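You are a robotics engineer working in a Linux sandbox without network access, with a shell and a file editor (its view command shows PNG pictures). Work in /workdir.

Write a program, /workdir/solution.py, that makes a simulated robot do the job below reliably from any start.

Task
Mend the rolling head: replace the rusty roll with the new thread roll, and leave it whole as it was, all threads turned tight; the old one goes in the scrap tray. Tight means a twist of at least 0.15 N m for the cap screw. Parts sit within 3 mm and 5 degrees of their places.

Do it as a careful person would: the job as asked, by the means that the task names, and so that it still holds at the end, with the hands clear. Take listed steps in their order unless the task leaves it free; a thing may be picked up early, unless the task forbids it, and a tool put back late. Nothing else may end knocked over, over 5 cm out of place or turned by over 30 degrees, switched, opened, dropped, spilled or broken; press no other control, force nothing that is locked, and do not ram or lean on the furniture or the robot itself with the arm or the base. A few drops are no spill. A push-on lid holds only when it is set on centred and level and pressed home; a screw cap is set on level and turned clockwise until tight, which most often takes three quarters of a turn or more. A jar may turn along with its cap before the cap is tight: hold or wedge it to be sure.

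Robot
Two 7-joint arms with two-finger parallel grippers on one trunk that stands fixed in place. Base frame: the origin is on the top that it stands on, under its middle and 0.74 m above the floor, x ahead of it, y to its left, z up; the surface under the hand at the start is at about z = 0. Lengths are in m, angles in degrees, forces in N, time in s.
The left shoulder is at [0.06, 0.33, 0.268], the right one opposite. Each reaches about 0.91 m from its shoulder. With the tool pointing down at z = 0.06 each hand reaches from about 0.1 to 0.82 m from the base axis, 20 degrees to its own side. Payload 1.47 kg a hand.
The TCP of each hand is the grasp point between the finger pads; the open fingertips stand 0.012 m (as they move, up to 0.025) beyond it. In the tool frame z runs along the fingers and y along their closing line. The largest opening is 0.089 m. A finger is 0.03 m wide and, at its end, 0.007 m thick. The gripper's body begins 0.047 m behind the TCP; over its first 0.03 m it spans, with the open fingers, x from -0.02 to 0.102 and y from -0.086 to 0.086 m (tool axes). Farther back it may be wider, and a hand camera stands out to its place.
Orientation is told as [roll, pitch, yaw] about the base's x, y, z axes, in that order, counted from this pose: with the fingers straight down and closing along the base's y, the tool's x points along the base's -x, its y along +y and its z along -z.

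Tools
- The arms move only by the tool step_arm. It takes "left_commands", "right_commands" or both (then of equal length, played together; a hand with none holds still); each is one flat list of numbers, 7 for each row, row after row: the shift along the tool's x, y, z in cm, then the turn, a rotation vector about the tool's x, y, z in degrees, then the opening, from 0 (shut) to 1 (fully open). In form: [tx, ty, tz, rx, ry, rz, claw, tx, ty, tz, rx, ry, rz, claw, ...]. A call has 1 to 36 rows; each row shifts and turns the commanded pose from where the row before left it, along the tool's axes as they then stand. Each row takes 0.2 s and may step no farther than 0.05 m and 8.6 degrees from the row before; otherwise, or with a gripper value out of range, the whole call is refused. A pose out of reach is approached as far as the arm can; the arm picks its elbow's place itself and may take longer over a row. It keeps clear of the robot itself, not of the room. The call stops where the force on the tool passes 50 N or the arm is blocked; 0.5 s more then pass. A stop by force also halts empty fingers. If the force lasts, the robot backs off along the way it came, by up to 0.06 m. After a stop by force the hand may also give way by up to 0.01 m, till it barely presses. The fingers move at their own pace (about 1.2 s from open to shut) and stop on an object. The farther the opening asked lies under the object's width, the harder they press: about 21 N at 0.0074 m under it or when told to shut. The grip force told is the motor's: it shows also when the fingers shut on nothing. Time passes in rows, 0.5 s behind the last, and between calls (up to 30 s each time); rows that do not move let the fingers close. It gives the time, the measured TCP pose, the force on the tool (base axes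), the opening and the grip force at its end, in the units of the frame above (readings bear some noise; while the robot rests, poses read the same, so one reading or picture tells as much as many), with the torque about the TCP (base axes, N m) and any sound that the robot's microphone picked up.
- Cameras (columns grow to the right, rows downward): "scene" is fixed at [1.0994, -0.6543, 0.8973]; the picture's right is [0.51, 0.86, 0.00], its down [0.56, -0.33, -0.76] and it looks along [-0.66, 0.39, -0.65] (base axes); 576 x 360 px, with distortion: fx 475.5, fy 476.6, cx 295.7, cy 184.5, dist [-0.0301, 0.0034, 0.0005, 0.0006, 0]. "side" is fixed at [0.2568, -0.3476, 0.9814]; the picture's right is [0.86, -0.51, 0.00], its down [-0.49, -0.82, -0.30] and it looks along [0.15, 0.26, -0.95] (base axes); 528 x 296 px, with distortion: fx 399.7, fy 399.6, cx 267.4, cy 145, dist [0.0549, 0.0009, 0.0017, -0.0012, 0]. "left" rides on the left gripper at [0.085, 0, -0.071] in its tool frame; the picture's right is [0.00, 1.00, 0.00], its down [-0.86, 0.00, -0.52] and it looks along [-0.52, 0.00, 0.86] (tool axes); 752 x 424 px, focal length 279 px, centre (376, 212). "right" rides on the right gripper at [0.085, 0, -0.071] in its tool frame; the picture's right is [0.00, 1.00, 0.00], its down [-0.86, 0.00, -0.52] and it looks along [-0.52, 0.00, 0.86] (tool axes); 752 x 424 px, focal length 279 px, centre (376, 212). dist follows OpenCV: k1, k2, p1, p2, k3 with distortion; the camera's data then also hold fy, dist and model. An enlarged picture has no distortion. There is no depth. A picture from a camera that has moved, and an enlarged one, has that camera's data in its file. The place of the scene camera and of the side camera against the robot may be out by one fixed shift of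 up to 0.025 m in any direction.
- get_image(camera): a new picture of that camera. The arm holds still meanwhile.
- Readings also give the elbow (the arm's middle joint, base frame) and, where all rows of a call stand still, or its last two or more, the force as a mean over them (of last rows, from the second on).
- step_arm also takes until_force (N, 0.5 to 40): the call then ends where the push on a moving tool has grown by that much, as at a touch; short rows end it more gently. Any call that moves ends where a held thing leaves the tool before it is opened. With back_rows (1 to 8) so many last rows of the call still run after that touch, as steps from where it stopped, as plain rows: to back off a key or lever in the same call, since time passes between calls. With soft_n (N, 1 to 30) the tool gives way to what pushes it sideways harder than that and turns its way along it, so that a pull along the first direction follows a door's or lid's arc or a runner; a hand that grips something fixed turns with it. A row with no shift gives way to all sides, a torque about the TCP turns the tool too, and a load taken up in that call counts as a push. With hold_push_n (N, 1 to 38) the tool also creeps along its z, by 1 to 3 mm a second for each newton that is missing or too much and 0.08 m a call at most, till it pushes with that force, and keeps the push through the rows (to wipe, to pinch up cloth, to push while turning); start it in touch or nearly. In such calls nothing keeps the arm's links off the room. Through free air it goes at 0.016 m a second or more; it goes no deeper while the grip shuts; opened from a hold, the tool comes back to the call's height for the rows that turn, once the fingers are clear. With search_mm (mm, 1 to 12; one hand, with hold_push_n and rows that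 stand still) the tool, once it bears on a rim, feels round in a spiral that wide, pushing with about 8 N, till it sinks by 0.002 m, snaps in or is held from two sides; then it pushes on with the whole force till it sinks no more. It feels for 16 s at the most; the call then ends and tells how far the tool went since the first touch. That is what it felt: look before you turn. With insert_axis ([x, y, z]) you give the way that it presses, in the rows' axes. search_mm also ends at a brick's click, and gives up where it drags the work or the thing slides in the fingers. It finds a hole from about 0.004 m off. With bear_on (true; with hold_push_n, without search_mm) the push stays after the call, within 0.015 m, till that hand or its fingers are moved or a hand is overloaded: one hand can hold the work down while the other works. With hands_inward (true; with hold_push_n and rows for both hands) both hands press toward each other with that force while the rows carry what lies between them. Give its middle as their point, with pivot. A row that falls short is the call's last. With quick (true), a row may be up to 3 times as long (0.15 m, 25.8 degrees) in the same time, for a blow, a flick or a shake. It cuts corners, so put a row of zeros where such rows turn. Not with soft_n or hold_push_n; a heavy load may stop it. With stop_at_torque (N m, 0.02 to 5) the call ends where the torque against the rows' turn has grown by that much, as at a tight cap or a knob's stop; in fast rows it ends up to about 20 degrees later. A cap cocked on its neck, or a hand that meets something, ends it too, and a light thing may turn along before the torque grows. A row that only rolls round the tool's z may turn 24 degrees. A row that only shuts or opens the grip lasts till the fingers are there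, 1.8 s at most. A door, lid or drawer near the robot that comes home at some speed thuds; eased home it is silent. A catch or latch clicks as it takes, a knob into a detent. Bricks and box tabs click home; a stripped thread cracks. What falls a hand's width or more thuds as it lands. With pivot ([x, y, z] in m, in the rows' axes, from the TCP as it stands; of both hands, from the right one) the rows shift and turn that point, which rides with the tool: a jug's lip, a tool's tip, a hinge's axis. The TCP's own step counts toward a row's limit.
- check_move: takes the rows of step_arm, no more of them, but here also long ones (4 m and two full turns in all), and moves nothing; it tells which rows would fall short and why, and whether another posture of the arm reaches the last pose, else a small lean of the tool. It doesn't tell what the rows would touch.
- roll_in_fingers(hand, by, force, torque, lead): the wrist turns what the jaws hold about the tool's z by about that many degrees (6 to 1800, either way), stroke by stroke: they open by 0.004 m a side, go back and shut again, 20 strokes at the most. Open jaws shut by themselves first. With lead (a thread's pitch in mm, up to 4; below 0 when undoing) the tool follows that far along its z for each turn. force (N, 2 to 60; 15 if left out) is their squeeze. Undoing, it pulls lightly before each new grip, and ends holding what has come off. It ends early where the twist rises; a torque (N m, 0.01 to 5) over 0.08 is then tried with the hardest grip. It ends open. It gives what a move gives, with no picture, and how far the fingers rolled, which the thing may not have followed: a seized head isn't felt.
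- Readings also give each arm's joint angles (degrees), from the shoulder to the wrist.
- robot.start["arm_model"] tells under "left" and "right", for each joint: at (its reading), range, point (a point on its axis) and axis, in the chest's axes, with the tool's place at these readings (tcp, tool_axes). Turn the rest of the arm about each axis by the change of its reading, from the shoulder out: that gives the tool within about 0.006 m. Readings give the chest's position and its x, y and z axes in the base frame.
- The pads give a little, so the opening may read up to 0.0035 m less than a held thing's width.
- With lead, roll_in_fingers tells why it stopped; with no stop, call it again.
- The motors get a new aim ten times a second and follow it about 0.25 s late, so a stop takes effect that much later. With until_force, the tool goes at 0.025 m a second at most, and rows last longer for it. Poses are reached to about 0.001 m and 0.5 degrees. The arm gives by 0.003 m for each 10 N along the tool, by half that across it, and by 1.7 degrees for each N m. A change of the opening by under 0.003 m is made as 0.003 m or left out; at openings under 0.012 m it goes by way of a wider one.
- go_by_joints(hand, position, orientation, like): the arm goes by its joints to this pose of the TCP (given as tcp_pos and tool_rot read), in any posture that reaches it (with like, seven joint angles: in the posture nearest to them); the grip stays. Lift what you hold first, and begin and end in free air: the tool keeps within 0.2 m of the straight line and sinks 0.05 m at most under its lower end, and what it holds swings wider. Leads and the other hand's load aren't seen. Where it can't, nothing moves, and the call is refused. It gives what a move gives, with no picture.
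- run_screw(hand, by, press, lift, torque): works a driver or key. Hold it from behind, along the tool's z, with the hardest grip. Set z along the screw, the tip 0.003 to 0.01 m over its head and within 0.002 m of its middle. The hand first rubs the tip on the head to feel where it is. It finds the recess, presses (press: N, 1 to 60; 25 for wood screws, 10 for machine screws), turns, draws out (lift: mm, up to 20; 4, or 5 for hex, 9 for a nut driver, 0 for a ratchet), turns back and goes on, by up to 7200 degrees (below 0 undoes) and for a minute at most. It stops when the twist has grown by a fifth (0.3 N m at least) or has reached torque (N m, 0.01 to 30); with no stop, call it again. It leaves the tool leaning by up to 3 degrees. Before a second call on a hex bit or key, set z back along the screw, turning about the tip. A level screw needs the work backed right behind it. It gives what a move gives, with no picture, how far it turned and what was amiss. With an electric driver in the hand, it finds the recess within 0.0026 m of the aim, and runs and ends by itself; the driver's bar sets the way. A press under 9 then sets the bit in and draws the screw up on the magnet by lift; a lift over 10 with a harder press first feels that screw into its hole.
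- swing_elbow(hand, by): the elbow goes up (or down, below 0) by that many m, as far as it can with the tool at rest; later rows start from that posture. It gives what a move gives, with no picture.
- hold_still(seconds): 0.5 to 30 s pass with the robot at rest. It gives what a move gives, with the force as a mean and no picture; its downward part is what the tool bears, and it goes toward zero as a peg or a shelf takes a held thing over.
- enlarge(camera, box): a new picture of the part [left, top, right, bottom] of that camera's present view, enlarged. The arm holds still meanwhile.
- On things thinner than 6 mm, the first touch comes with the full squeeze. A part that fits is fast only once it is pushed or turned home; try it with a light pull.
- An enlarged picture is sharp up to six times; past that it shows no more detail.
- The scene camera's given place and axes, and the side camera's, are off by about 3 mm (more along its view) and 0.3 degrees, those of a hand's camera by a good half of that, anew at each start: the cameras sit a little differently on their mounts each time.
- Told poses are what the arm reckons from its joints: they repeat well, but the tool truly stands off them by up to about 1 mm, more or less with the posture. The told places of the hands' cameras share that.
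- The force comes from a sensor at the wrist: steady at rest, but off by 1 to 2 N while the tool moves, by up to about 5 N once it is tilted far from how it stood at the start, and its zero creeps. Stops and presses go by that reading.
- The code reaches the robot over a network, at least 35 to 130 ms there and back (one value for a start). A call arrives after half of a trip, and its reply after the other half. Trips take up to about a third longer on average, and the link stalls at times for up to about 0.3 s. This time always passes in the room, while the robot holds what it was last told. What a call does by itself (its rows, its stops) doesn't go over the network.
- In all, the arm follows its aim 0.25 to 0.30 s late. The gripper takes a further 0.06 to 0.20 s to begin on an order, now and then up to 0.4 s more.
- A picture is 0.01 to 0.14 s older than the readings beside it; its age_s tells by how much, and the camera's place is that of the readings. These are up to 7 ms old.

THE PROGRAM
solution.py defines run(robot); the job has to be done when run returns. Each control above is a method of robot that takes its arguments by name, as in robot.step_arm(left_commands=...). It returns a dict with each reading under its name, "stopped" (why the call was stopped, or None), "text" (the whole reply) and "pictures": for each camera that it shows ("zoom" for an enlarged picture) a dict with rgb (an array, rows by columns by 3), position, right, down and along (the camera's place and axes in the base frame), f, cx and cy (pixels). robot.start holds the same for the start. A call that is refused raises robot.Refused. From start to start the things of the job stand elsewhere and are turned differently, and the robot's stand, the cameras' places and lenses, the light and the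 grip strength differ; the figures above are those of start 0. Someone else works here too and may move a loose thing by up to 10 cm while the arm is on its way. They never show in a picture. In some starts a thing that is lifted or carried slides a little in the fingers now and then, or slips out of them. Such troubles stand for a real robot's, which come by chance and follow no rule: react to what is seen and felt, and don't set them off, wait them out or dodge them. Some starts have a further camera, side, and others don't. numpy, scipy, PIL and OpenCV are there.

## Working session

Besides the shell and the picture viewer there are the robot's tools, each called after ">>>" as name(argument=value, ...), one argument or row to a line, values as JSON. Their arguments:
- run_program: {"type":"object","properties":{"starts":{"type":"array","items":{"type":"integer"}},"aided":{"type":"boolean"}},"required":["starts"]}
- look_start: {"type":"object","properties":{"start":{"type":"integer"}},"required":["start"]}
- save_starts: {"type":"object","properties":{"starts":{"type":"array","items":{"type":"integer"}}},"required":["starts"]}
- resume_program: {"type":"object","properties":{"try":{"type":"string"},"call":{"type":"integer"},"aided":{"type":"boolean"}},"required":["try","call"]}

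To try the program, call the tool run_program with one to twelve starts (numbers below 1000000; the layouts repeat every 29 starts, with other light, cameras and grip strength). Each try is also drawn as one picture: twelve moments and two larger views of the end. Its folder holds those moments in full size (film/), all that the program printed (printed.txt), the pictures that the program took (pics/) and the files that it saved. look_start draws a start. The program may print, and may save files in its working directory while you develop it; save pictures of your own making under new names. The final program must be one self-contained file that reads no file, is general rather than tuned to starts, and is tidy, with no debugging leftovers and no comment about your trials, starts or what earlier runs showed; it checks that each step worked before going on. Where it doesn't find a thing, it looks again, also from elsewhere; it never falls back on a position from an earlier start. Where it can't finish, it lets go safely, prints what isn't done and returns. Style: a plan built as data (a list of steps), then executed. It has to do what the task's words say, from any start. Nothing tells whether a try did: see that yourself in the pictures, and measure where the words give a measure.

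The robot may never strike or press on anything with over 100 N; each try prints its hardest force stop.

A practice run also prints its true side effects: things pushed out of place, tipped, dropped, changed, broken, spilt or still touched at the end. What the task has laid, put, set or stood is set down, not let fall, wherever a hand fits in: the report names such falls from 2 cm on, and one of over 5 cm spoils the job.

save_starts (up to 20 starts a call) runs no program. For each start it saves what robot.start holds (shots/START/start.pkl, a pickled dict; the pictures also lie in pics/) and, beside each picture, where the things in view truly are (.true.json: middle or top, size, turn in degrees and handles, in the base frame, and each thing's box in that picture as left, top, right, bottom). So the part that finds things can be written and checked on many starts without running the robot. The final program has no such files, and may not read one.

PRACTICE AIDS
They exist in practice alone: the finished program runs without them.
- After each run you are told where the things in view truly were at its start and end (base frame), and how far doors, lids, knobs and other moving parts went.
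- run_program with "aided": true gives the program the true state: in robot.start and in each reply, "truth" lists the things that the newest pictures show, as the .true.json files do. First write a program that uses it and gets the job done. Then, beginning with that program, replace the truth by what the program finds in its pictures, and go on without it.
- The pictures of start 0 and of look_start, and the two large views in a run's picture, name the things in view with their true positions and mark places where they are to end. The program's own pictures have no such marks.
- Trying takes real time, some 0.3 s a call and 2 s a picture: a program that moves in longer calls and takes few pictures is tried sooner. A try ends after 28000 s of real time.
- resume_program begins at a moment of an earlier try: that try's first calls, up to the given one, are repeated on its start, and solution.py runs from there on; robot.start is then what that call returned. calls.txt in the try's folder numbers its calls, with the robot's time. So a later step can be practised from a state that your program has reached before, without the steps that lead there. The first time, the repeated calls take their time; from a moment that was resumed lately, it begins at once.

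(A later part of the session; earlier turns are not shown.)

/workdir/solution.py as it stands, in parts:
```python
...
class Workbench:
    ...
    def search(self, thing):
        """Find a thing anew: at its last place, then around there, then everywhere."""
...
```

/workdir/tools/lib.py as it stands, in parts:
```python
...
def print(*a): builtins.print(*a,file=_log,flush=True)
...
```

View /workdir/view/t.png

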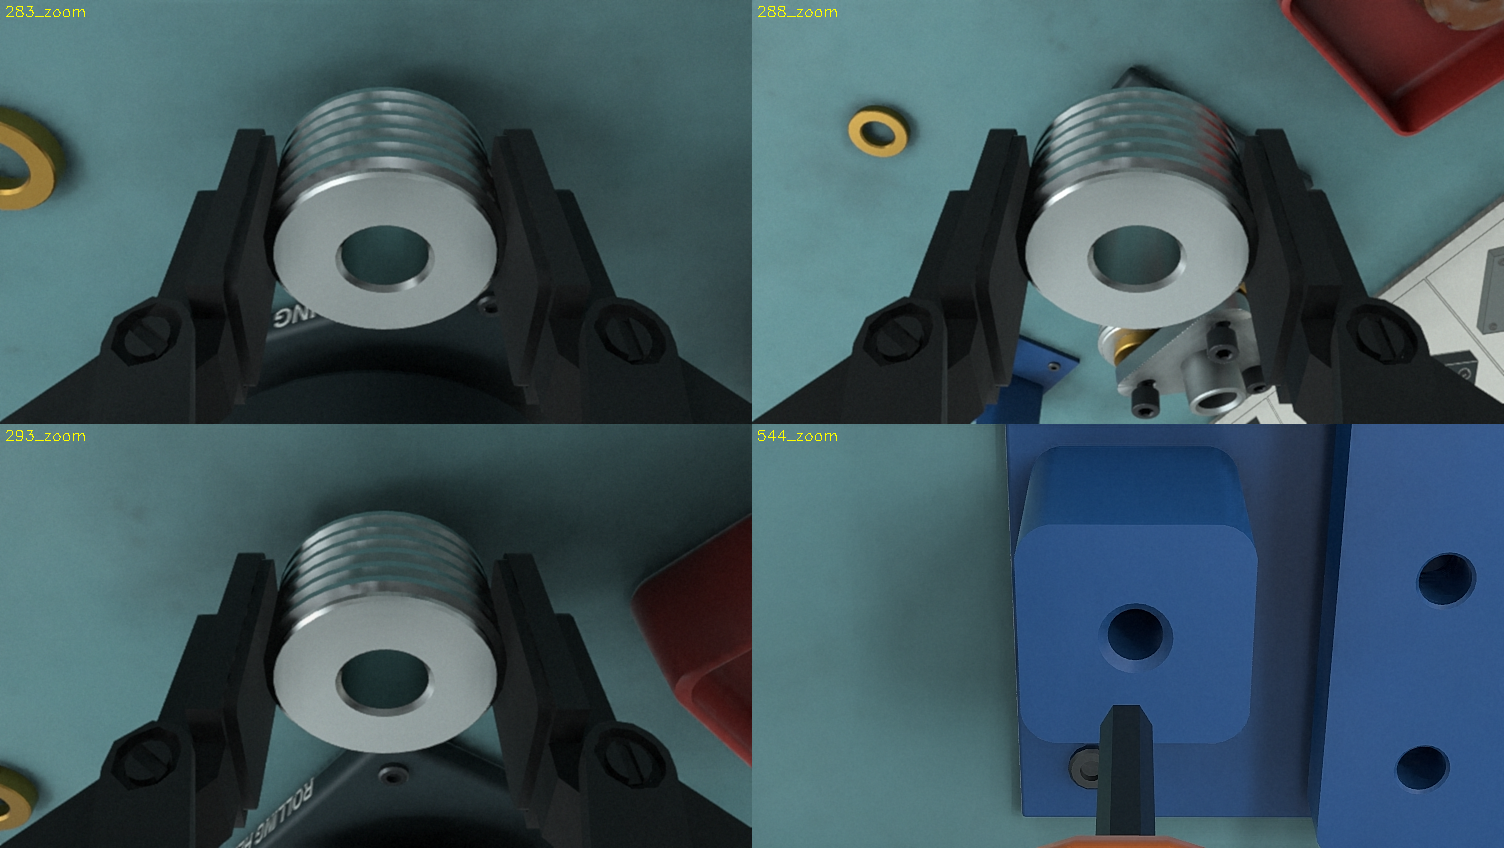

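```bash
cd /workdir; tools/build.sh final; python3 -m pyflakes solution.py 2>&1 | head; python3 - <<'E'
import ast,re
s=open('solution.py').read(); t=ast.parse(s)
names=set()
for n in ast.walk(t):
    if isinstance(n,(ast.FunctionDef,ast.ClassDef)): names.add(n.name)
    if isinstance(n,ast.Name) and isinstance(n.ctx,ast.Store): names.add(n.id)
    if isinstance(n,ast.Attribute) and isinstance(n.ctx,ast.Store): names.add(n.attr)
print([n for n in names if len(re.findall(r'\b'+n+r'\b',s))<2])
print([l for l in s.split('\n') if re.search(r'open\(|truth|pickle|imwrite|print\(|TODO|debug|start \d',l)])
E
cp solution.py final_071.py; rm -rf src_v6; cp -r src src_v6; cat src/c_view.py; sed -n '1,/^def fit_head/p' src/f_fit.py
```

```text
1986 solution.py
python3.13: No module named pyflakes
[]
['        def swing_open(end):', '            back, swing = swing_open(-way * PINCH_SWING), way * PINCH_SWING', '        arm.play(swing_open(0.0), quick=True)', '            print(f"Stopped: {trouble}.  Not done: " + "; ".join(step[0] for step in PLAN[number:]) + ".")', '    print("The rolling head is mended.")']


# ---------------------------------------------------------------- pictures

STRONG_EDGE = 0.025
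NEAR, FAR, ABOVE = (1, 0), (-1, 0), (0, 1)      # the side that an edge shows from: outward, upward

# Colours as ranges of hue, saturation and value.
COLOURS = {
    "red": ((-20, 11), (0.26, 1.0), (0.08, 1.0)),
    "orange": ((11, 30), (0.42, 1.0), (0.5, 1.0)),
    "shaded orange": ((11, 30), (0.5, 1.0), (0.35, 1.0)),
    "handle": ((5, 36), (0.3, 1.0), (0.12, 1.0)),
    "rust": ((9, 31), (0.25, 1.0), (0.1, 0.65)),
    "bronze": ((32, 56), (0.38, 1.0), (0.2, 1.0)),
    "blue": ((200, 240), (0.42, 1.0), (0.15, 1.0)),
}


def tint(rgb):
    """Colour without brightness: the logarithms of red and of blue over green."""
    tone = np.log(cv2.GaussianBlur(rgb.astype(np.float32), (0, 0), 0.8) + 4)
    return tone[..., [0, 2]] - tone[..., 1:2]


def table_colour(views):
    """Tint and brightness of the table: the commonest colour in the views that is not grey."""
    tints = np.vstack([tint(view.rgb)[::4, ::4].reshape(-1, 2) for view in views])
    greens = np.concatenate([view.rgb[::4, ::4, 1].ravel() for view in views])
    coloured = (np.hypot(*tints.T) > 0.18) & (greens > 50)
    counts, *bins = np.histogram2d(*tints[coloured].T, bins=60, range=[[-1.2, 1.2]] * 2)
    peak = np.unravel_index(ndimage.gaussian_filter(counts, 1).argmax(), counts.shape)
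    near = np.hypot(*(tints - [bins[0][peak[0]] + 0.02, bins[1][peak[1]] + 0.02]).T) < 0.15
    return np.median(tints[near], axis=0), float(np.median(greens[near]))


def sample(image, pixels):
    """The image's values at these pixels, 0 outside it."""
    flat = np.clip(pixels, -9, 9000).reshape(-1, 2).astype(np.float32)
    padded = np.pad(flat, ((0, -len(flat) % 1024), (0, 0))).reshape(-1, 1024, 2)
    values = cv2.remap(image, padded, None, cv2.INTER_LINEAR).reshape(-1, *image.shape[2:])
    return values[:len(flat)].reshape(pixels.shape[:-1] + image.shape[2:])


class View:
    """One picture, the place that it was taken from, and the table's colour in that camera."""

    def __init__(self, picture, eye, table):
        self.rgb, self.eye, self.table = picture["rgb"], eye, table
        self.axes = np.array([picture[name] for name in ("right", "down", "along")], float)
        self.focal = picture["f"]
        self.centre = np.array([picture["cx"], picture["cy"]], float)
        self._tensors = {}

    def project(self, points):
        local = (np.asarray(points, float) - self.eye) @ self.axes.T
        return self.centre + self.focal * local[..., :2] / np.maximum(local[..., 2:], 1e-3)

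    def shows(self, pixels):
        height, width = self.rgb.shape[:2]
        return np.all((pixels >= 2) & (pixels <= [width - 3, height - 3]), axis=-1)

    def mask(self, colour):
        """1 where the picture has this colour, else 0."""
        rgb = cv2.GaussianBlur(self.rgb.astype(np.float32) / 255, (0, 0), 0.7)
        if colour in COLOURS:
            hsv = cv2.cvtColor(rgb, cv2.COLOR_RGB2HSV)
            hsv[..., 0] = (hsv[..., 0] + 30) % 360 - 30
            low, high = np.array(COLOURS[colour]).T
            return np.all((hsv >= low) & (hsv <= high), axis=2).astype(np.float32)
        tints, brightness = tint(self.rgb), rgb[..., 1] * 255 / self.table[1]
        table = (np.linalg.norm(tints - self.table[0], axis=2) < 0.16) & (brightness > 0.3)
        grey = ~table & (np.linalg.norm(tints, axis=2) < 0.3)
        masks = {"table": table, "steel": grey & (brightness > 0.8), "dark": brightness < 0.72,
                 "black": ~table & (np.linalg.norm(tints, axis=2) < 0.45) & (brightness < 0.6)}
        return masks[colour].astype(np.float32)

    def edge_strength(self, pixels, normals, blur=0):
        """How much more the colour changes across an edge at these pixels than along it."""
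        if blur not in self._tensors:
            tone = cv2.GaussianBlur(np.sqrt(self.rgb.astype(np.float32) / 255), (0, 0), 0.8)
            gx, gy = (cv2.Sobel(tone, cv2.CV_32F, i, 1 - i, scale=0.125) for i in (1, 0))
            tensor = np.dstack([(gx * gx - gy * gy).mean(2), (2 * gx * gy).mean(2)])
            if blur:
                size = np.linalg.norm(tensor, axis=2, keepdims=True) + 1e-12
                tensor = cv2.GaussianBlur(tensor / size * np.tanh(size / STRONG_EDGE ** 2), (0, 0), blur)
            self._tensors[blur] = tensor
        tensor = sample(self._tensors[blur], pixels)
        nx, ny = normals[..., 0], normals[..., 1]
        return tensor[..., 0] * (nx * nx - ny * ny) + tensor[..., 1] * 2 * nx * ny


def level_edge(points, out, seen):
    """Points on a level edge with this outward side, as rows of (point, tangent, facing)."""
    return np.stack(np.broadcast_arrays(points, np.cross(UP, out), seen[0] * out + seen[1] * UP), axis=1)


def rim(radius, z, seen=ABOVE, centre=(0.0, 0.0), arc=(0.0, 360.0)):
    count = max(4, int(radius * np.radians(arc[1] - arc[0]) / 0.0012))
    out = at(unit(arc[0] + (np.arange(count) + 0.5) * (arc[1] - arc[0]) / count), 0.0)
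    return level_edge(at(centre, z) + radius * out, out, seen)


def outline(corners, radius, z, seen=ABOVE):
    """The level outline at this distance around a polygon."""
    pieces = []
    for i, corner in enumerate(corners):
        after = corners[(i + 1) % len(corners)]
        first, last = bearing(corner - corners[i - 1]) - 90, bearing(after - corner) - 90
        pieces.append(rim(radius, z, seen, corner, (first, first + (last - first) % 360)))
        out = at(unit(last), 0.0)
        side = np.linspace(at(corner, z), at(after, z), int(distance(corner, after) / 0.0015))
        pieces.append(level_edge(side + radius * out, out, seen))
    return np.vstack(pieces)


def draw(view, edges, origin, axes):
    """Pixels and picture normals of a part's edges at one pose or many, and which are seen."""
    points, tangents, facing = (edges[:, i] @ np.swapaxes(axes, -1, -2) for i in range(3))
    points = points + origin[..., None, :]
    pixels = view.project(points)
    along = view.project(points + 1e-4 * tangents) - pixels
    normals = along[..., ::-1] * [1, -1] / (np.linalg.norm(along, axis=-1, keepdims=True) + 1e-9)
    visible = (np.sum(facing * (view.eye - points), axis=-1) >= 0) & view.shows(pixels)
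    return pixels, normals, visible


def snap(view, pixels, normals, reach):
    """The way from each pixel along its normal to the best edge within reach, and its weight."""
    steps = np.arange(-reach - 0.5, reach + 0.51, 0.25)
    probes = pixels[:, None] + steps[:, None] * normals[:, None]
    strength = np.sqrt(np.maximum(view.edge_strength(probes, normals[:, None]), 0))
    strength = ndimage.gaussian_filter1d(strength, 2.0, axis=1, mode="nearest")
    peaks, inner = np.zeros_like(strength), strength[:, 1:-1]
    peaks[:, 1:-1] = np.where((inner > strength[:, :-2]) & (inner >= strength[:, 2:]), inner, 0)
    peaks = np.tanh(peaks / STRONG_EDGE)
    best = np.argmax(peaks * np.exp(-0.5 * (steps / reach) ** 2), axis=1)
    return steps[best], peaks[np.arange(len(best)), best]


def refine(sights, edges, guess, sway):
    """Fit the parameters of a part's pose to the edges in each (view, pose function) pair.

    sway tells how far each parameter may be from its guess.  Gives the parameters and the
    share of the part's edges that the pictures then bear out.
    """
    guess = found = np.array(guess, float)

    def misses(parameters, matches):
        out = []
        for (view, pose), (points, targets, normals, weight) in zip(sights, matches):
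            origin, axes = pose(parameters)
            out.append(np.sum((view.project(points @ axes.T + origin) - targets) * normals, axis=1) * weight)
        return np.concatenate(out + [(parameters - guess) / sway])

    for reach in (4.0, 3.0, 2.0, 1.5):
        matches = []
        for view, pose in sights:
            pixels, normals, visible = draw(view, edges, *pose(found))
            if visible.sum() < 10:
                return found, 0.0
            pixels, normals = pixels[visible], normals[visible]
            way, weight = snap(view, pixels, normals, reach)
            matches.append((edges[visible, 0], pixels + way[:, None] * normals, normals, weight))
        found = least_squares(misses, found, loss="soft_l1", f_scale=0.4, x_scale=sway,
                              max_nfev=8, args=(matches,)).x
    weights = np.concatenate([match[3] for match in matches])
    return found, float(np.mean((weights > 0.25) & (np.abs(misses(found, matches)[:len(weights)]) < weights)))


def match(view, edges, pose, ranges):
    """Search each parameter's (low, high, step) for the part, and refine the best few poses.

    A step should move the part's edges by about a millimetre.  Gives what refine gives.
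    """
    steps = np.array([step for _, _, step in ranges])
    grid = lattice(*[np.arange(low, high + step / 2, step) for low, high, step in ranges])
    trials, few = grid.reshape(-1, len(ranges)), edges[::1 + len(edges) // 160]
    blur = max(1, round(0.0005 * view.focal / np.linalg.norm(pose(trials.mean(0))[0] - view.eye)))
    scores = []
    for batch in np.array_split(trials, 1 + len(trials) // 1000):
        pixels, normals, visible = draw(view, few, *pose(batch))
        scores.append(np.sum(view.edge_strength(pixels, normals, blur) * visible, axis=1))
    scores = np.concatenate(scores).reshape(grid.shape[:-1])
    peaks = np.where(scores == ndimage.maximum_filter(scores, 3), scores, -np.inf).ravel()
    best = [i for i in np.argsort(-peaks)[:4] if peaks[i] > -np.inf]
    return max((refine([(view, pose)], edges, trials[i], 2 * steps) for i in best), key=lambda fit: fit[1])


# ---------------------------------------------------------------- measuring things

GOOD_FIT = 0.45
PITCHES = (-28.0, 45.0)     # within these the hand stays off the table


def around(value, spread, step):
    return value - spread, value + spread, step


def upright(values):
    """The pose of a thing that stands at x, y, z with this yaw."""
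    return values[..., :3], turn("z", values[..., 3])


def fit_standing(view, thing, pos, spread, heights=(0.0, 0.0, 1e-5)):
    """Where the thing stands within spread of pos, or None."""
    yaws = (0.0, thing.period - 2.0, 2.0) if thing.period else (0.0, 0.0, 1e-3)
    step = 0.002 if thing.period else 0.001
    ranges = [around(pos[0], spread, step), around(pos[1], spread, step),
              (pos[2] + heights[0], pos[2] + heights[1], heights[2]), yaws]
    found, share = match(view, thing.edges, upright, ranges)
    return Place(found[:3], found[3]) if share > GOOD_FIT else None


def fit_head(views, tool_axes, pos):
```

>>> run_program(
  starts=[1048,1049,1050,1051,1052,1053,1054,1055,1056,1057,1058,1059],
)

```text
start 1048: the program ran to its end; ended at 1089 s after 467 calls; force stops 0; side effects: none; picture: runs/071_start1048/film.png
truly, at the start (base frame, m): thread roll middle [0.326, 0.192, 0.013], turned 141.0 degrees; bronze thrust washer middle [0.226, 0.057, 0.073], turned -135.0 degrees; thread roll middle [0.239, 0.005, 0.057], turned -135.0 degrees; thread roll middle [0.277, 0.043, 0.057], turned -135.0 degrees; bronze thrust washer middle [0.277, 0.043, 0.073], turned -135.0 degrees; front plate middle [0.242, 0.041, 0.089], turned -135.0 degrees; cap screw middle [0.226, 0.057, 0.082], turned -135.0 degrees; cap screw middle [0.239, 0.005, 0.082], turned -135.0 degrees; cap screw middle [0.277, 0.043, 0.082], turned -135.0 degrees; rusty roll middle [0.226, 0.057, 0.057], turned -135.0 degrees; scrap tray top [0.466, 0.162, 0.004], turned -135.0 degrees; leaflet middle [0.481, -0.07, 0.133], turned -136.0 degrees; scrap tray middle [0.466, 0.162, 0.015], turned -135.0 degrees; tee handled hex key middle [0.124, -0.131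, 0.058], turned -135.0 degrees
truly, at the end (base frame, m): thread roll middle [0.225, 0.057, 0.057], turned 64.0 degrees; bronze thrust washer middle [0.226, 0.057, 0.073], turned -135.0 degrees; thread roll middle [0.239, 0.005, 0.057], turned -135.0 degrees; bronze thrust washer middle [0.239, 0.005, 0.073], turned -135.0 degrees; thread roll middle [0.277, 0.043, 0.057], turned -135.0 degrees; bronze thrust washer middle [0.277, 0.043, 0.073], turned -135.0 degrees; front plate middle [0.242, 0.041, 0.089], turned -135.0 degrees; cap screw middle [0.226, 0.057, 0.082], turned -101.0 degrees; cap screw middle [0.239, 0.005, 0.082], turned -103.0 degrees; cap screw middle [0.277, 0.043, 0.082], turned -101.0 degrees; rusty roll middle [0.468, 0.162, 0.017], turned -134.0 degrees; scrap tray top [0.466, 0.162, 0.004], turned -135.0 degrees
The rolling head is mended.

start 1049: the program ran to its end; ended at 1100 s after 476 calls; force stops 0; side effects: none; picture: runs/071_start1049/film.png
truly, at the start (base frame, m): thread roll middle [0.179, -0.081, 0.013], turned -135.0 degrees; bronze thrust washer middle [0.367, -0.199, 0.073], turned -45.0 degrees; thread roll middle [0.419, -0.185, 0.057], turned -45.0 degrees; bronze thrust washer middle [0.419, -0.185, 0.073], turned -45.0 degrees; thread roll middle [0.381, -0.147, 0.057], turned -45.0 degrees; bronze thrust washer middle [0.381, -0.147, 0.073], turned -45.0 degrees; front plate middle [0.383, -0.182, 0.089], turned -45.0 degrees; cap screw middle [0.367, -0.199, 0.082], turned -45.0 degrees; cap screw middle [0.419, -0.185, 0.082], turned -45.0 degrees; cap screw middle [0.381, -0.147, 0.082], turned -45.0 degrees; rusty roll middle [0.367, -0.199, 0.057], turned -45.0 degrees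; scrap tray top [0.299, -0.028, 0.004], turned -72.0 degrees; leaflet middle [0.573, 0.063, 0.133], turned -49.0 degrees; scrap tray middle [0.299, -0.028, 0.015], turned -72.0 degrees; tee handled hex key middle [0.555, -0.301, 0.058], turned -45.0 degrees
truly, at the end (base frame, m): thread roll middle [0.367, -0.199, 0.057], turned -125.0 degrees; thread roll middle [0.419, -0.185, 0.057], turned -45.0 degrees; bronze thrust washer middle [0.419, -0.185, 0.073], turned -45.0 degrees; thread roll middle [0.381, -0.147, 0.057], turned -45.0 degrees; bronze thrust washer middle [0.381, -0.147, 0.073], turned -45.0 degrees; front plate middle [0.384, -0.182, 0.089], turned -45.0 degrees; cap screw middle [0.367, -0.199, 0.082], turned -17.0 degrees; cap screw middle [0.419, -0.185, 0.082], turned -13.0 degrees; cap screw middle [0.381, -0.147, 0.082], turned -23.0 degrees; rusty roll middle [0.299, -0.026, 0.017], turned -71.0 degrees; scrap tray top [0.299, -0.028, 0.004], turned -72.0 degrees
The rolling head is mended.

start 1050: the program ran to its end; ended at 1092 s after 478 calls; force stops 0; side effects: none; picture: runs/071_start1050/film.png
truly, at the start (base frame, m): thread roll middle [0.425, 0.212, 0.013], turned -44.0 degrees; thread roll middle [0.31, 0.076, 0.057], turned -135.0 degrees; bronze thrust washer middle [0.31, 0.076, 0.073], turned -135.0 degrees; thread roll middle [0.348, 0.114, 0.057], turned -135.0 degrees; bronze thrust washer middle [0.348, 0.114, 0.073], turned -135.0 degrees; front plate middle [0.313, 0.112, 0.089], turned -135.0 degrees; cap screw middle [0.296, 0.128, 0.082], turned -135.0 degrees; cap screw middle [0.31, 0.076, 0.082], turned -135.0 degrees; cap screw middle [0.348, 0.114, 0.082], turned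 -135.0 degrees; rusty roll middle [0.296, 0.128, 0.057], turned -135.0 degrees; scrap tray top [0.315, 0.326, 0.004], turned 34.0 degrees; scrap tray middle [0.315, 0.326, 0.015], turned 34.0 degrees; tee handled hex key middle [0.194, -0.06, 0.058], turned -135.0 degrees; leaflet middle [0.594, -0.046, 0.133], turned -137.0 degrees
truly, at the end (base frame, m): thread roll middle [0.296, 0.128, 0.057], turned 166.0 degrees; bronze thrust washer middle [0.296, 0.128, 0.073], turned -135.0 degrees; thread roll middle [0.31, 0.076, 0.057], turned -135.0 degrees; bronze thrust washer middle [0.31, 0.076, 0.073], turned -135.0 degrees; thread roll middle [0.348, 0.114, 0.057], turned -135.0 degrees; bronze thrust washer middle [0.348, 0.114, 0.073], turned -135.0 degrees; front plate middle [0.313, 0.111, 0.089], turned -135.0 degrees; cap screw middle [0.296, 0.128, 0.082], turned -125.0 degrees; cap screw middle [0.31, 0.076, 0.082], turned -114.0 degrees; cap screw middle [0.348, 0.114, 0.082], turned -136.0 degrees; rusty roll middle [0.317, 0.327, 0.017], turned 33.0 degrees; scrap tray top [0.315, 0.326, 0.004], turned 34.0 degrees
The rolling head is mended.

start 1051: the program ran to its end; ended at 1078 s after 481 calls; force stops 0; side effects: none; picture: runs/071_start1051/film.png
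truly, at the start (base frame, m): thread roll middle [0.174, -0.228, 0.013], turned 150.0 degrees; bronze thrust washer middle [0.367, -0.199, 0.073], turned -45.0 degrees; thread roll middle [0.419, -0.185, 0.057], turned -45.0 degrees; bronze thrust washer middle [0.419, -0.185, 0.073], turned -45.0 degrees; thread roll middle [0.381, -0.147, 0.057], turned -45.0 degrees; bronze thrust washer middle [0.381, -0.147, 0.073], turned -45.0 degrees; front plate middle [0.383, -0.182, 0.089], turned -45.0 degrees; cap screw middle [0.367, -0.199, 0.082], turned -45.0 degrees; cap screw middle [0.419, -0.185, 0.082], turned -45.0 degrees; cap screw middle [0.381, -0.147, 0.082], turned -45.0 degrees; rusty roll middle [0.367, -0.199, 0.057], turned -45.0 degrees; scrap tray top [0.264, -0.035, 0.004], turned -173.0 degrees; leaflet middle [0.561, 0.011, 0.133], turned -50.0 degrees; tee handled hex key middle [0.555, -0.301, 0.058], turned -45.0 degrees; scrap tray middle [0.264, -0.035, 0.015], turned -173.0 degrees
truly, at the end (base frame, m): thread roll middle [0.367, -0.199, 0.057], turned 138.0 degrees; bronze thrust washer middle [0.367, -0.198, 0.073], turned -45.0 degrees; thread roll middle [0.419, -0.185, 0.057], turned -45.0 degrees; bronze thrust washer middle [0.419, -0.185, 0.073], turned -45.0 degrees; thread roll middle [0.381, -0.147, 0.057], turned -45.0 degrees; bronze thrust washer middle [0.381, -0.147, 0.073], turned -45.0 degrees; front plate middle [0.384, -0.182, 0.089], turned -45.0 degrees; cap screw middle [0.367, -0.199, 0.082], turned -8.0 degrees; cap screw middle [0.419, -0.185, 0.082], turned -14.0 degrees; cap screw middle [0.381, -0.147, 0.082], turned -17.0 degrees; rusty roll middle [0.264, -0.034, 0.017], turned 8.0 degrees; scrap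 tray top [0.264, -0.035, 0.004], turned -173.0 degrees
The rolling head is mended.

start 1052: the program ran to its end; ended at 987 s after 451 calls; force stops 0; side effects: none; picture: runs/071_start1052/film.png
truly, at the start (base frame, m): thread roll middle [0.362, 0.318, 0.013], turned -173.0 degrees; bronze thrust washer middle [0.296, 0.199, 0.073], turned -135.0 degrees; thread roll middle [0.31, 0.147, 0.057], turned -135.0 degrees; thread roll middle [0.348, 0.185, 0.057], turned -135.0 degrees; bronze thrust washer middle [0.348, 0.185, 0.073], turned -135.0 degrees; front plate middle [0.313, 0.182, 0.089], turned -135.0 degrees; cap screw middle [0.296, 0.199, 0.082], turned -135.0 degrees; cap screw middle [0.31, 0.147, 0.082], turned -135.0 degrees; cap screw middle [0.348, 0.185, 0.082], turned -135.0 degrees; rusty roll middle [0.296, 0.199, 0.057], turned -135.0 degrees; scrap tray top [0.55, 0.279, 0.004], turned -155.0 degrees; leaflet middle [0.41, -0.087, 0.133], turned -152.0 degrees; tee handled hex key middle [0.194, 0.011, 0.058], turned -135.0 degrees; scrap tray middle [0.55, 0.279, 0.015], turned -155.0 degrees
truly, at the end (base frame, m): thread roll middle [0.297, 0.199, 0.057], turned 55.0 degrees; bronze thrust washer middle [0.296, 0.199, 0.073], turned -149.0 degrees; thread roll middle [0.31, 0.147, 0.057], turned -135.0 degrees; bronze thrust washer middle [0.31, 0.147, 0.073], turned -135.0 degrees; thread roll middle [0.348, 0.185, 0.057], turned -135.0 degrees; bronze thrust washer middle [0.348, 0.185, 0.073], turned -135.0 degrees; front plate middle [0.313, 0.182, 0.089], turned -135.0 degrees; cap screw middle [0.296, 0.199, 0.082], turned -131.0 degrees; cap screw middle [0.31, 0.147, 0.082], turned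 -136.0 degrees; cap screw middle [0.348, 0.185, 0.082], turned -135.0 degrees; rusty roll middle [0.551, 0.279, 0.017], turned -154.0 degrees; scrap tray top [0.55, 0.279, 0.004], turned -155.0 degrees
The rolling head is mended.

start 1053: the program ran to its end; ended at 1084 s after 473 calls; force stops 0; side effects: none; picture: runs/071_start1053/film.png
truly, at the start (base frame, m): thread roll middle [0.036, -0.128, 0.013], turned -88.0 degrees; thread roll middle [0.215, -0.177, 0.057], turned -90.0 degrees; thread roll middle [0.215, -0.123, 0.057], turned -90.0 degrees; front plate middle [0.192, -0.15, 0.089], turned -90.0 degrees; cap screw middle [0.169, -0.15, 0.082], turned -90.0 degrees; cap screw middle [0.216, -0.177, 0.082], turned -90.0 degrees; cap screw middle [0.215, -0.123, 0.082], turned -90.0 degrees; rusty roll middle [0.169, -0.15, 0.057], turned -90.0 degrees; scrap tray top [0.169, 0.093, 0.004], turned -58.0 degrees; leaflet middle [0.508, -0.097, 0.133], turned -92.0 degrees; tee handled hex key middle [0.23, -0.355, 0.058], turned -90.0 degrees; scrap tray middle [0.169, 0.093, 0.015], turned -58.0 degrees
truly, at the end (base frame, m): thread roll middle [0.169, -0.15, 0.057], turned -95.0 degrees; bronze thrust washer middle [0.169, -0.15, 0.073], turned 90.0 degrees; thread roll middle [0.215, -0.177, 0.057], turned -90.0 degrees; bronze thrust washer middle [0.215, -0.177, 0.073], turned -90.0 degrees; thread roll middle [0.215, -0.123, 0.057], turned -90.0 degrees; bronze thrust washer middle [0.216, -0.123, 0.073], turned -90.0 degrees; front plate middle [0.192, -0.15, 0.089], turned -90.0 degrees; cap screw middle [0.169, -0.15, 0.082], turned -55.0 degrees; cap screw middle [0.216, -0.177, 0.082], turned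 -59.0 degrees; cap screw middle [0.216, -0.123, 0.082], turned -57.0 degrees; rusty roll middle [0.169, 0.093, 0.017], turned -61.0 degrees; scrap tray top [0.169, 0.093, 0.004], turned -58.0 degrees
The rolling head is mended.

start 1054: the program ran to its end; ended at 1032 s after 456 calls; force stops 0; side effects: none; picture: runs/071_start1054/film.png
truly, at the start (base frame, m): thread roll middle [0.333, 0.257, 0.013], turned 72.0 degrees; bronze thrust washer middle [0.296, 0.128, 0.073], turned -135.0 degrees; thread roll middle [0.31, 0.076, 0.057], turned -135.0 degrees; bronze thrust washer middle [0.31, 0.076, 0.073], turned -135.0 degrees; thread roll middle [0.348, 0.114, 0.057], turned -135.0 degrees; bronze thrust washer middle [0.348, 0.114, 0.073], turned -135.0 degrees; front plate middle [0.313, 0.111, 0.089], turned -135.0 degrees; cap screw middle [0.296, 0.128, 0.082], turned -135.0 degrees; cap screw middle [0.31, 0.076, 0.082], turned -135.0 degrees; cap screw middle [0.348, 0.114, 0.082], turned -135.0 degrees; rusty roll middle [0.296, 0.128, 0.057], turned -135.0 degrees; scrap tray top [0.49, 0.226, 0.004], turned -131.0 degrees; leaflet middle [0.57, -0.031, 0.133], turned -137.0 degrees; tee handled hex key middle [0.194, -0.06, 0.058], turned -135.0 degrees; scrap tray middle [0.49, 0.226, 0.015], turned -131.0 degrees
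truly, at the end (base frame, m): thread roll middle [0.297, 0.128, 0.057], turned -48.0 degrees; bronze thrust washer middle [0.296, 0.128, 0.073], turned -135.0 degrees; thread roll middle [0.31, 0.076, 0.057], turned -135.0 degrees; bronze thrust washer middle [0.31, 0.076, 0.073], turned -135.0 degrees; thread roll middle [0.348, 0.114, 0.057], turned -135.0 degrees; bronze thrust washer middle [0.348, 0.114, 0.073], turned -135.0 degrees; front plate middle [0.313, 0.111, 0.089], turned -135.0 degrees; cap screw middle [0.296, 0.128, 0.082], turned -100.0 degrees; cap screw middle [0.31, 0.076, 0.082], turned -99.0 degrees; cap screw middle [0.348, 0.114, 0.082], turned -103.0 degrees; rusty roll middle [0.492, 0.226, 0.017], turned -130.0 degrees; scrap tray top [0.49, 0.226, 0.004], turned -131.0 degrees
The rolling head is mended.

start 1055: the program ran to its end; ended at 1034 s after 478 calls; force stops 0; side effects: none; picture: runs/071_start1055/film.png
truly, at the start (base frame, m): thread roll middle [0.259, 0.359, 0.013], turned -29.0 degrees; bronze thrust washer middle [0.296, 0.128, 0.073], turned -135.0 degrees; thread roll middle [0.31, 0.076, 0.057], turned -135.0 degrees; bronze thrust washer middle [0.31, 0.076, 0.073], turned -135.0 degrees; thread roll middle [0.348, 0.114, 0.057], turned -135.0 degrees; bronze thrust washer middle [0.348, 0.114, 0.073], turned -135.0 degrees; front plate middle [0.313, 0.111, 0.089], turned -135.0 degrees; cap screw middle [0.296, 0.128, 0.082], turned -135.0 degrees; cap screw middle [0.31, 0.076, 0.082], turned -135.0 degrees; cap screw middle [0.348, 0.114, 0.082], turned -135.0 degrees; rusty roll middle [0.296, 0.128, 0.057], turned -135.0 degrees; scrap tray top [0.391, 0.276, 0.004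], turned -122.0 degrees; leaflet middle [0.517, -0.121, 0.133], turned -132.0 degrees; tee handled hex key middle [0.194, -0.06, 0.058], turned -135.0 degrees; scrap tray middle [0.391, 0.276, 0.015], turned -122.0 degrees
truly, at the end (base frame, m): thread roll middle [0.296, 0.128, 0.057], turned -82.0 degrees; bronze thrust washer middle [0.297, 0.128, 0.073], turned -80.0 degrees; thread roll middle [0.31, 0.076, 0.057], turned -135.0 degrees; bronze thrust washer middle [0.31, 0.076, 0.073], turned -135.0 degrees; thread roll middle [0.348, 0.114, 0.057], turned -135.0 degrees; bronze thrust washer middle [0.348, 0.114, 0.073], turned -135.0 degrees; front plate middle [0.313, 0.112, 0.089], turned -135.0 degrees; cap screw middle [0.296, 0.128, 0.082], turned -139.0 degrees; cap screw middle [0.31, 0.076, 0.082], turned -136.0 degrees; cap screw middle [0.348, 0.114, 0.082], turned -136.0 degrees; rusty roll middle [0.393, 0.276, 0.017], turned -117.0 degrees; scrap tray top [0.391, 0.276, 0.004], turned -122.0 degrees
The rolling head is mended.

start 1056: the program ran to its end; ended at 1028 s after 447 calls; force stops 0; side effects: none; picture: runs/071_start1056/film.png
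truly, at the start (base frame, m): thread roll middle [0.146, -0.121, 0.013], turned -167.0 degrees; bronze thrust washer middle [0.367, -0.199, 0.073], turned -45.0 degrees; thread roll middle [0.419, -0.185, 0.057], turned -45.0 degrees; bronze thrust washer middle [0.419, -0.185, 0.073], turned -45.0 degrees; thread roll middle [0.381, -0.147, 0.057], turned -45.0 degrees; bronze thrust washer middle [0.381, -0.147, 0.073], turned -45.0 degrees; front plate middle [0.383, -0.182, 0.089], turned -45.0 degrees; cap screw middle [0.367, -0.199, 0.082], turned -45.0 degrees; cap screw middle [0.419, -0.185, 0.082], turned -45.0 degrees; cap screw middle [0.381, -0.147, 0.082], turned -45.0 degrees; rusty roll middle [0.367, -0.199, 0.057], turned -45.0 degrees; scrap tray top [0.247, -0.031, 0.004], turned -74.0 degrees; leaflet middle [0.603, -0.052, 0.133], turned -43.0 degrees; tee handled hex key middle [0.555, -0.301, 0.058], turned -45.0 degrees; scrap tray middle [0.247, -0.031, 0.015], turned -74.0 degrees
truly, at the end (base frame, m): thread roll middle [0.367, -0.199, 0.057], turned -173.0 degrees; thread roll middle [0.419, -0.185, 0.057], turned -45.0 degrees; bronze thrust washer middle [0.419, -0.185, 0.073], turned -45.0 degrees; thread roll middle [0.381, -0.147, 0.057], turned -45.0 degrees; bronze thrust washer middle [0.381, -0.147, 0.073], turned -45.0 degrees; front plate middle [0.383, -0.182, 0.089], turned -45.0 degrees; cap screw middle [0.367, -0.199, 0.082], turned -17.0 degrees; cap screw middle [0.419, -0.185, 0.082], turned -22.0 degrees; cap screw middle [0.381, -0.147, 0.082], turned -48.0 degrees; rusty roll middle [0.247, -0.029, 0.017], turned 106.0 degrees; scrap tray top [0.247, -0.031, 0.004], turned -74.0 degrees
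The rolling head is mended.

start 1057: the program ran to its end; ended at 1094 s after 473 calls; force stops 0; side effects: none; picture: runs/071_start1057/film.png
truly, at the start (base frame, m): thread roll middle [0.283, 0.214, 0.013], turned -166.0 degrees; bronze thrust washer middle [0.226, 0.057, 0.073], turned -135.0 degrees; thread roll middle [0.239, 0.005, 0.057], turned -135.0 degrees; bronze thrust washer middle [0.239, 0.005, 0.073], turned -135.0 degrees; thread roll middle [0.277, 0.043, 0.057], turned -135.0 degrees; front plate middle [0.242, 0.041, 0.089], turned -135.0 degrees; cap screw middle [0.226, 0.057, 0.082], turned -135.0 degrees; cap screw middle [0.239, 0.005, 0.082], turned -135.0 degrees; cap screw middle [0.277, 0.043, 0.082], turned -135.0 degrees; rusty roll middle [0.226, 0.057, 0.057], turned -135.0 degrees; scrap tray top [0.388, 0.155, 0.004], turned 138.0 degrees; leaflet middle [0.521, -0.067, 0.133], turned -143.0 degrees; scrap tray middle [0.388, 0.155, 0.015], turned 138.0 degrees
truly, at the end (base frame, m): thread roll middle [0.226, 0.057, 0.057], turned 171.0 degrees; bronze thrust washer middle [0.225, 0.057, 0.073], turned -135.0 degrees; thread roll middle [0.239, 0.005, 0.057], turned -135.0 degrees; bronze thrust washer middle [0.239, 0.005, 0.073], turned -135.0 degrees; thread roll middle [0.277, 0.043, 0.057], turned -135.0 degrees; bronze thrust washer middle [0.277, 0.043, 0.073], turned -135.0 degrees; front plate middle [0.242, 0.04, 0.089], turned -135.0 degrees; cap screw middle [0.226, 0.057, 0.082], turned -138.0 degrees; cap screw middle [0.239, 0.005, 0.082], turned -139.0 degrees; cap screw middle [0.277, 0.043, 0.082], turned -137.0 degrees; rusty roll middle [0.389, 0.154, 0.017],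 turned -42.0 degrees; scrap tray top [0.388, 0.155, 0.004], turned 138.0 degrees
The rolling head is mended.

start 1058: the program ran to its end; ended at 1146 s after 522 calls; force stops 0; side effects: none; picture: runs/071_start1058/film.png
truly, at the start (base frame, m): thread roll middle [0.148, -0.211, 0.013], turned -78.0 degrees; bronze thrust washer middle [0.296, -0.128, 0.073], turned -45.0 degrees; thread roll middle [0.348, -0.114, 0.057], turned -45.0 degrees; bronze thrust washer middle [0.348, -0.114, 0.073], turned -45.0 degrees; thread roll middle [0.31, -0.076, 0.057], turned -45.0 degrees; bronze thrust washer middle [0.31, -0.076, 0.073], turned -45.0 degrees; front plate middle [0.313, -0.112, 0.089], turned -45.0 degrees; cap screw middle [0.296, -0.128, 0.082], turned -45.0 degrees; cap screw middle [0.348, -0.114, 0.082], turned -45.0 degrees; cap screw middle [0.31, -0.076, 0.082], turned -45.0 degrees; rusty roll middle [0.296, -0.128, 0.057], turned -45.0 degrees; scrap tray top [0.155, 0.111, 0.004], turned -66.0 degrees; tee handled hex key middle [0.484, -0.23, 0.058], turned -45.0 degrees; leaflet middle [0.563, -0.02, 0.133], turned -59.0 degrees; scrap tray middle [0.155, 0.111, 0.015], turned -66.0 degrees
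truly, at the end (base frame, m): thread roll middle [0.296, -0.128, 0.057], turned 67.0 degrees; bronze thrust washer middle [0.297, -0.128, 0.073], turned -45.0 degrees; thread roll middle [0.348, -0.114, 0.057], turned -45.0 degrees; bronze thrust washer middle [0.348, -0.114, 0.073], turned -45.0 degrees; thread roll middle [0.31, -0.076, 0.057], turned -45.0 degrees; bronze thrust washer middle [0.31, -0.076, 0.073], turned -45.0 degrees; front plate middle [0.313, -0.111, 0.089], turned -45.0 degrees; cap screw middle [0.296, -0.128, 0.082], turned -18.0 degrees; cap screw middle [0.348, -0.114, 0.082], turned -15.0 degrees; cap screw middle [0.31, -0.076, 0.082], turned -13.0 degrees; rusty roll middle [0.155, 0.113, 0.017], turned -66.0 degrees; scrap tray top [0.155, 0.111, 0.004], turned -66.0 degrees
The rolling head is mended.

start 1059: the program ran to its end; ended at 1088 s after 455 calls; force stops 0; side effects: none; picture: runs/071_start1059/film.png
truly, at the start (base frame, m): thread roll middle [0.353, 0.299, 0.013], turned -76.0 degrees; bronze thrust washer middle [0.296, 0.128, 0.073], turned -135.0 degrees; thread roll middle [0.31, 0.076, 0.057], turned -135.0 degrees; bronze thrust washer middle [0.31, 0.076, 0.073], turned -135.0 degrees; thread roll middle [0.348, 0.114, 0.057], turned -135.0 degrees; bronze thrust washer middle [0.348, 0.114, 0.073], turned -135.0 degrees; front plate middle [0.313, 0.111, 0.089], turned -135.0 degrees; cap screw middle [0.296, 0.128, 0.082], turned -135.0 degrees; cap screw middle [0.31, 0.076, 0.082], turned -135.0 degrees; cap screw middle [0.348, 0.114, 0.082], turned -135.0 degrees; rusty roll middle [0.296, 0.128, 0.057], turned -135.0 degrees; scrap tray top [0.479, 0.193, 0.004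], turned 176.0 degrees; tee handled hex key middle [0.194, -0.06, 0.058], turned -135.0 degrees; leaflet middle [0.598, -0.047, 0.133], turned -137.0 degrees; scrap tray middle [0.479, 0.193, 0.015], turned 176.0 degrees
truly, at the end (base frame, m): thread roll middle [0.296, 0.128, 0.057], turned -144.0 degrees; bronze thrust washer middle [0.297, 0.128, 0.073], turned -150.0 degrees; thread roll middle [0.31, 0.076, 0.057], turned -135.0 degrees; bronze thrust washer middle [0.31, 0.076, 0.073], turned -135.0 degrees; thread roll middle [0.348, 0.114, 0.057], turned -135.0 degrees; bronze thrust washer middle [0.348, 0.114, 0.073], turned -135.0 degrees; front plate middle [0.313, 0.111, 0.089], turned -135.0 degrees; cap screw middle [0.296, 0.128, 0.082], turned -100.0 degrees; cap screw middle [0.31, 0.076, 0.082], turned -100.0 degrees; cap screw middle [0.348, 0.114, 0.082], turned -103.0 degrees; rusty roll middle [0.479, 0.192, 0.017], turned -5.0 degrees; scrap tray top [0.479, 0.193, 0.004], turned 176.0 degrees
The rolling head is mended.
```

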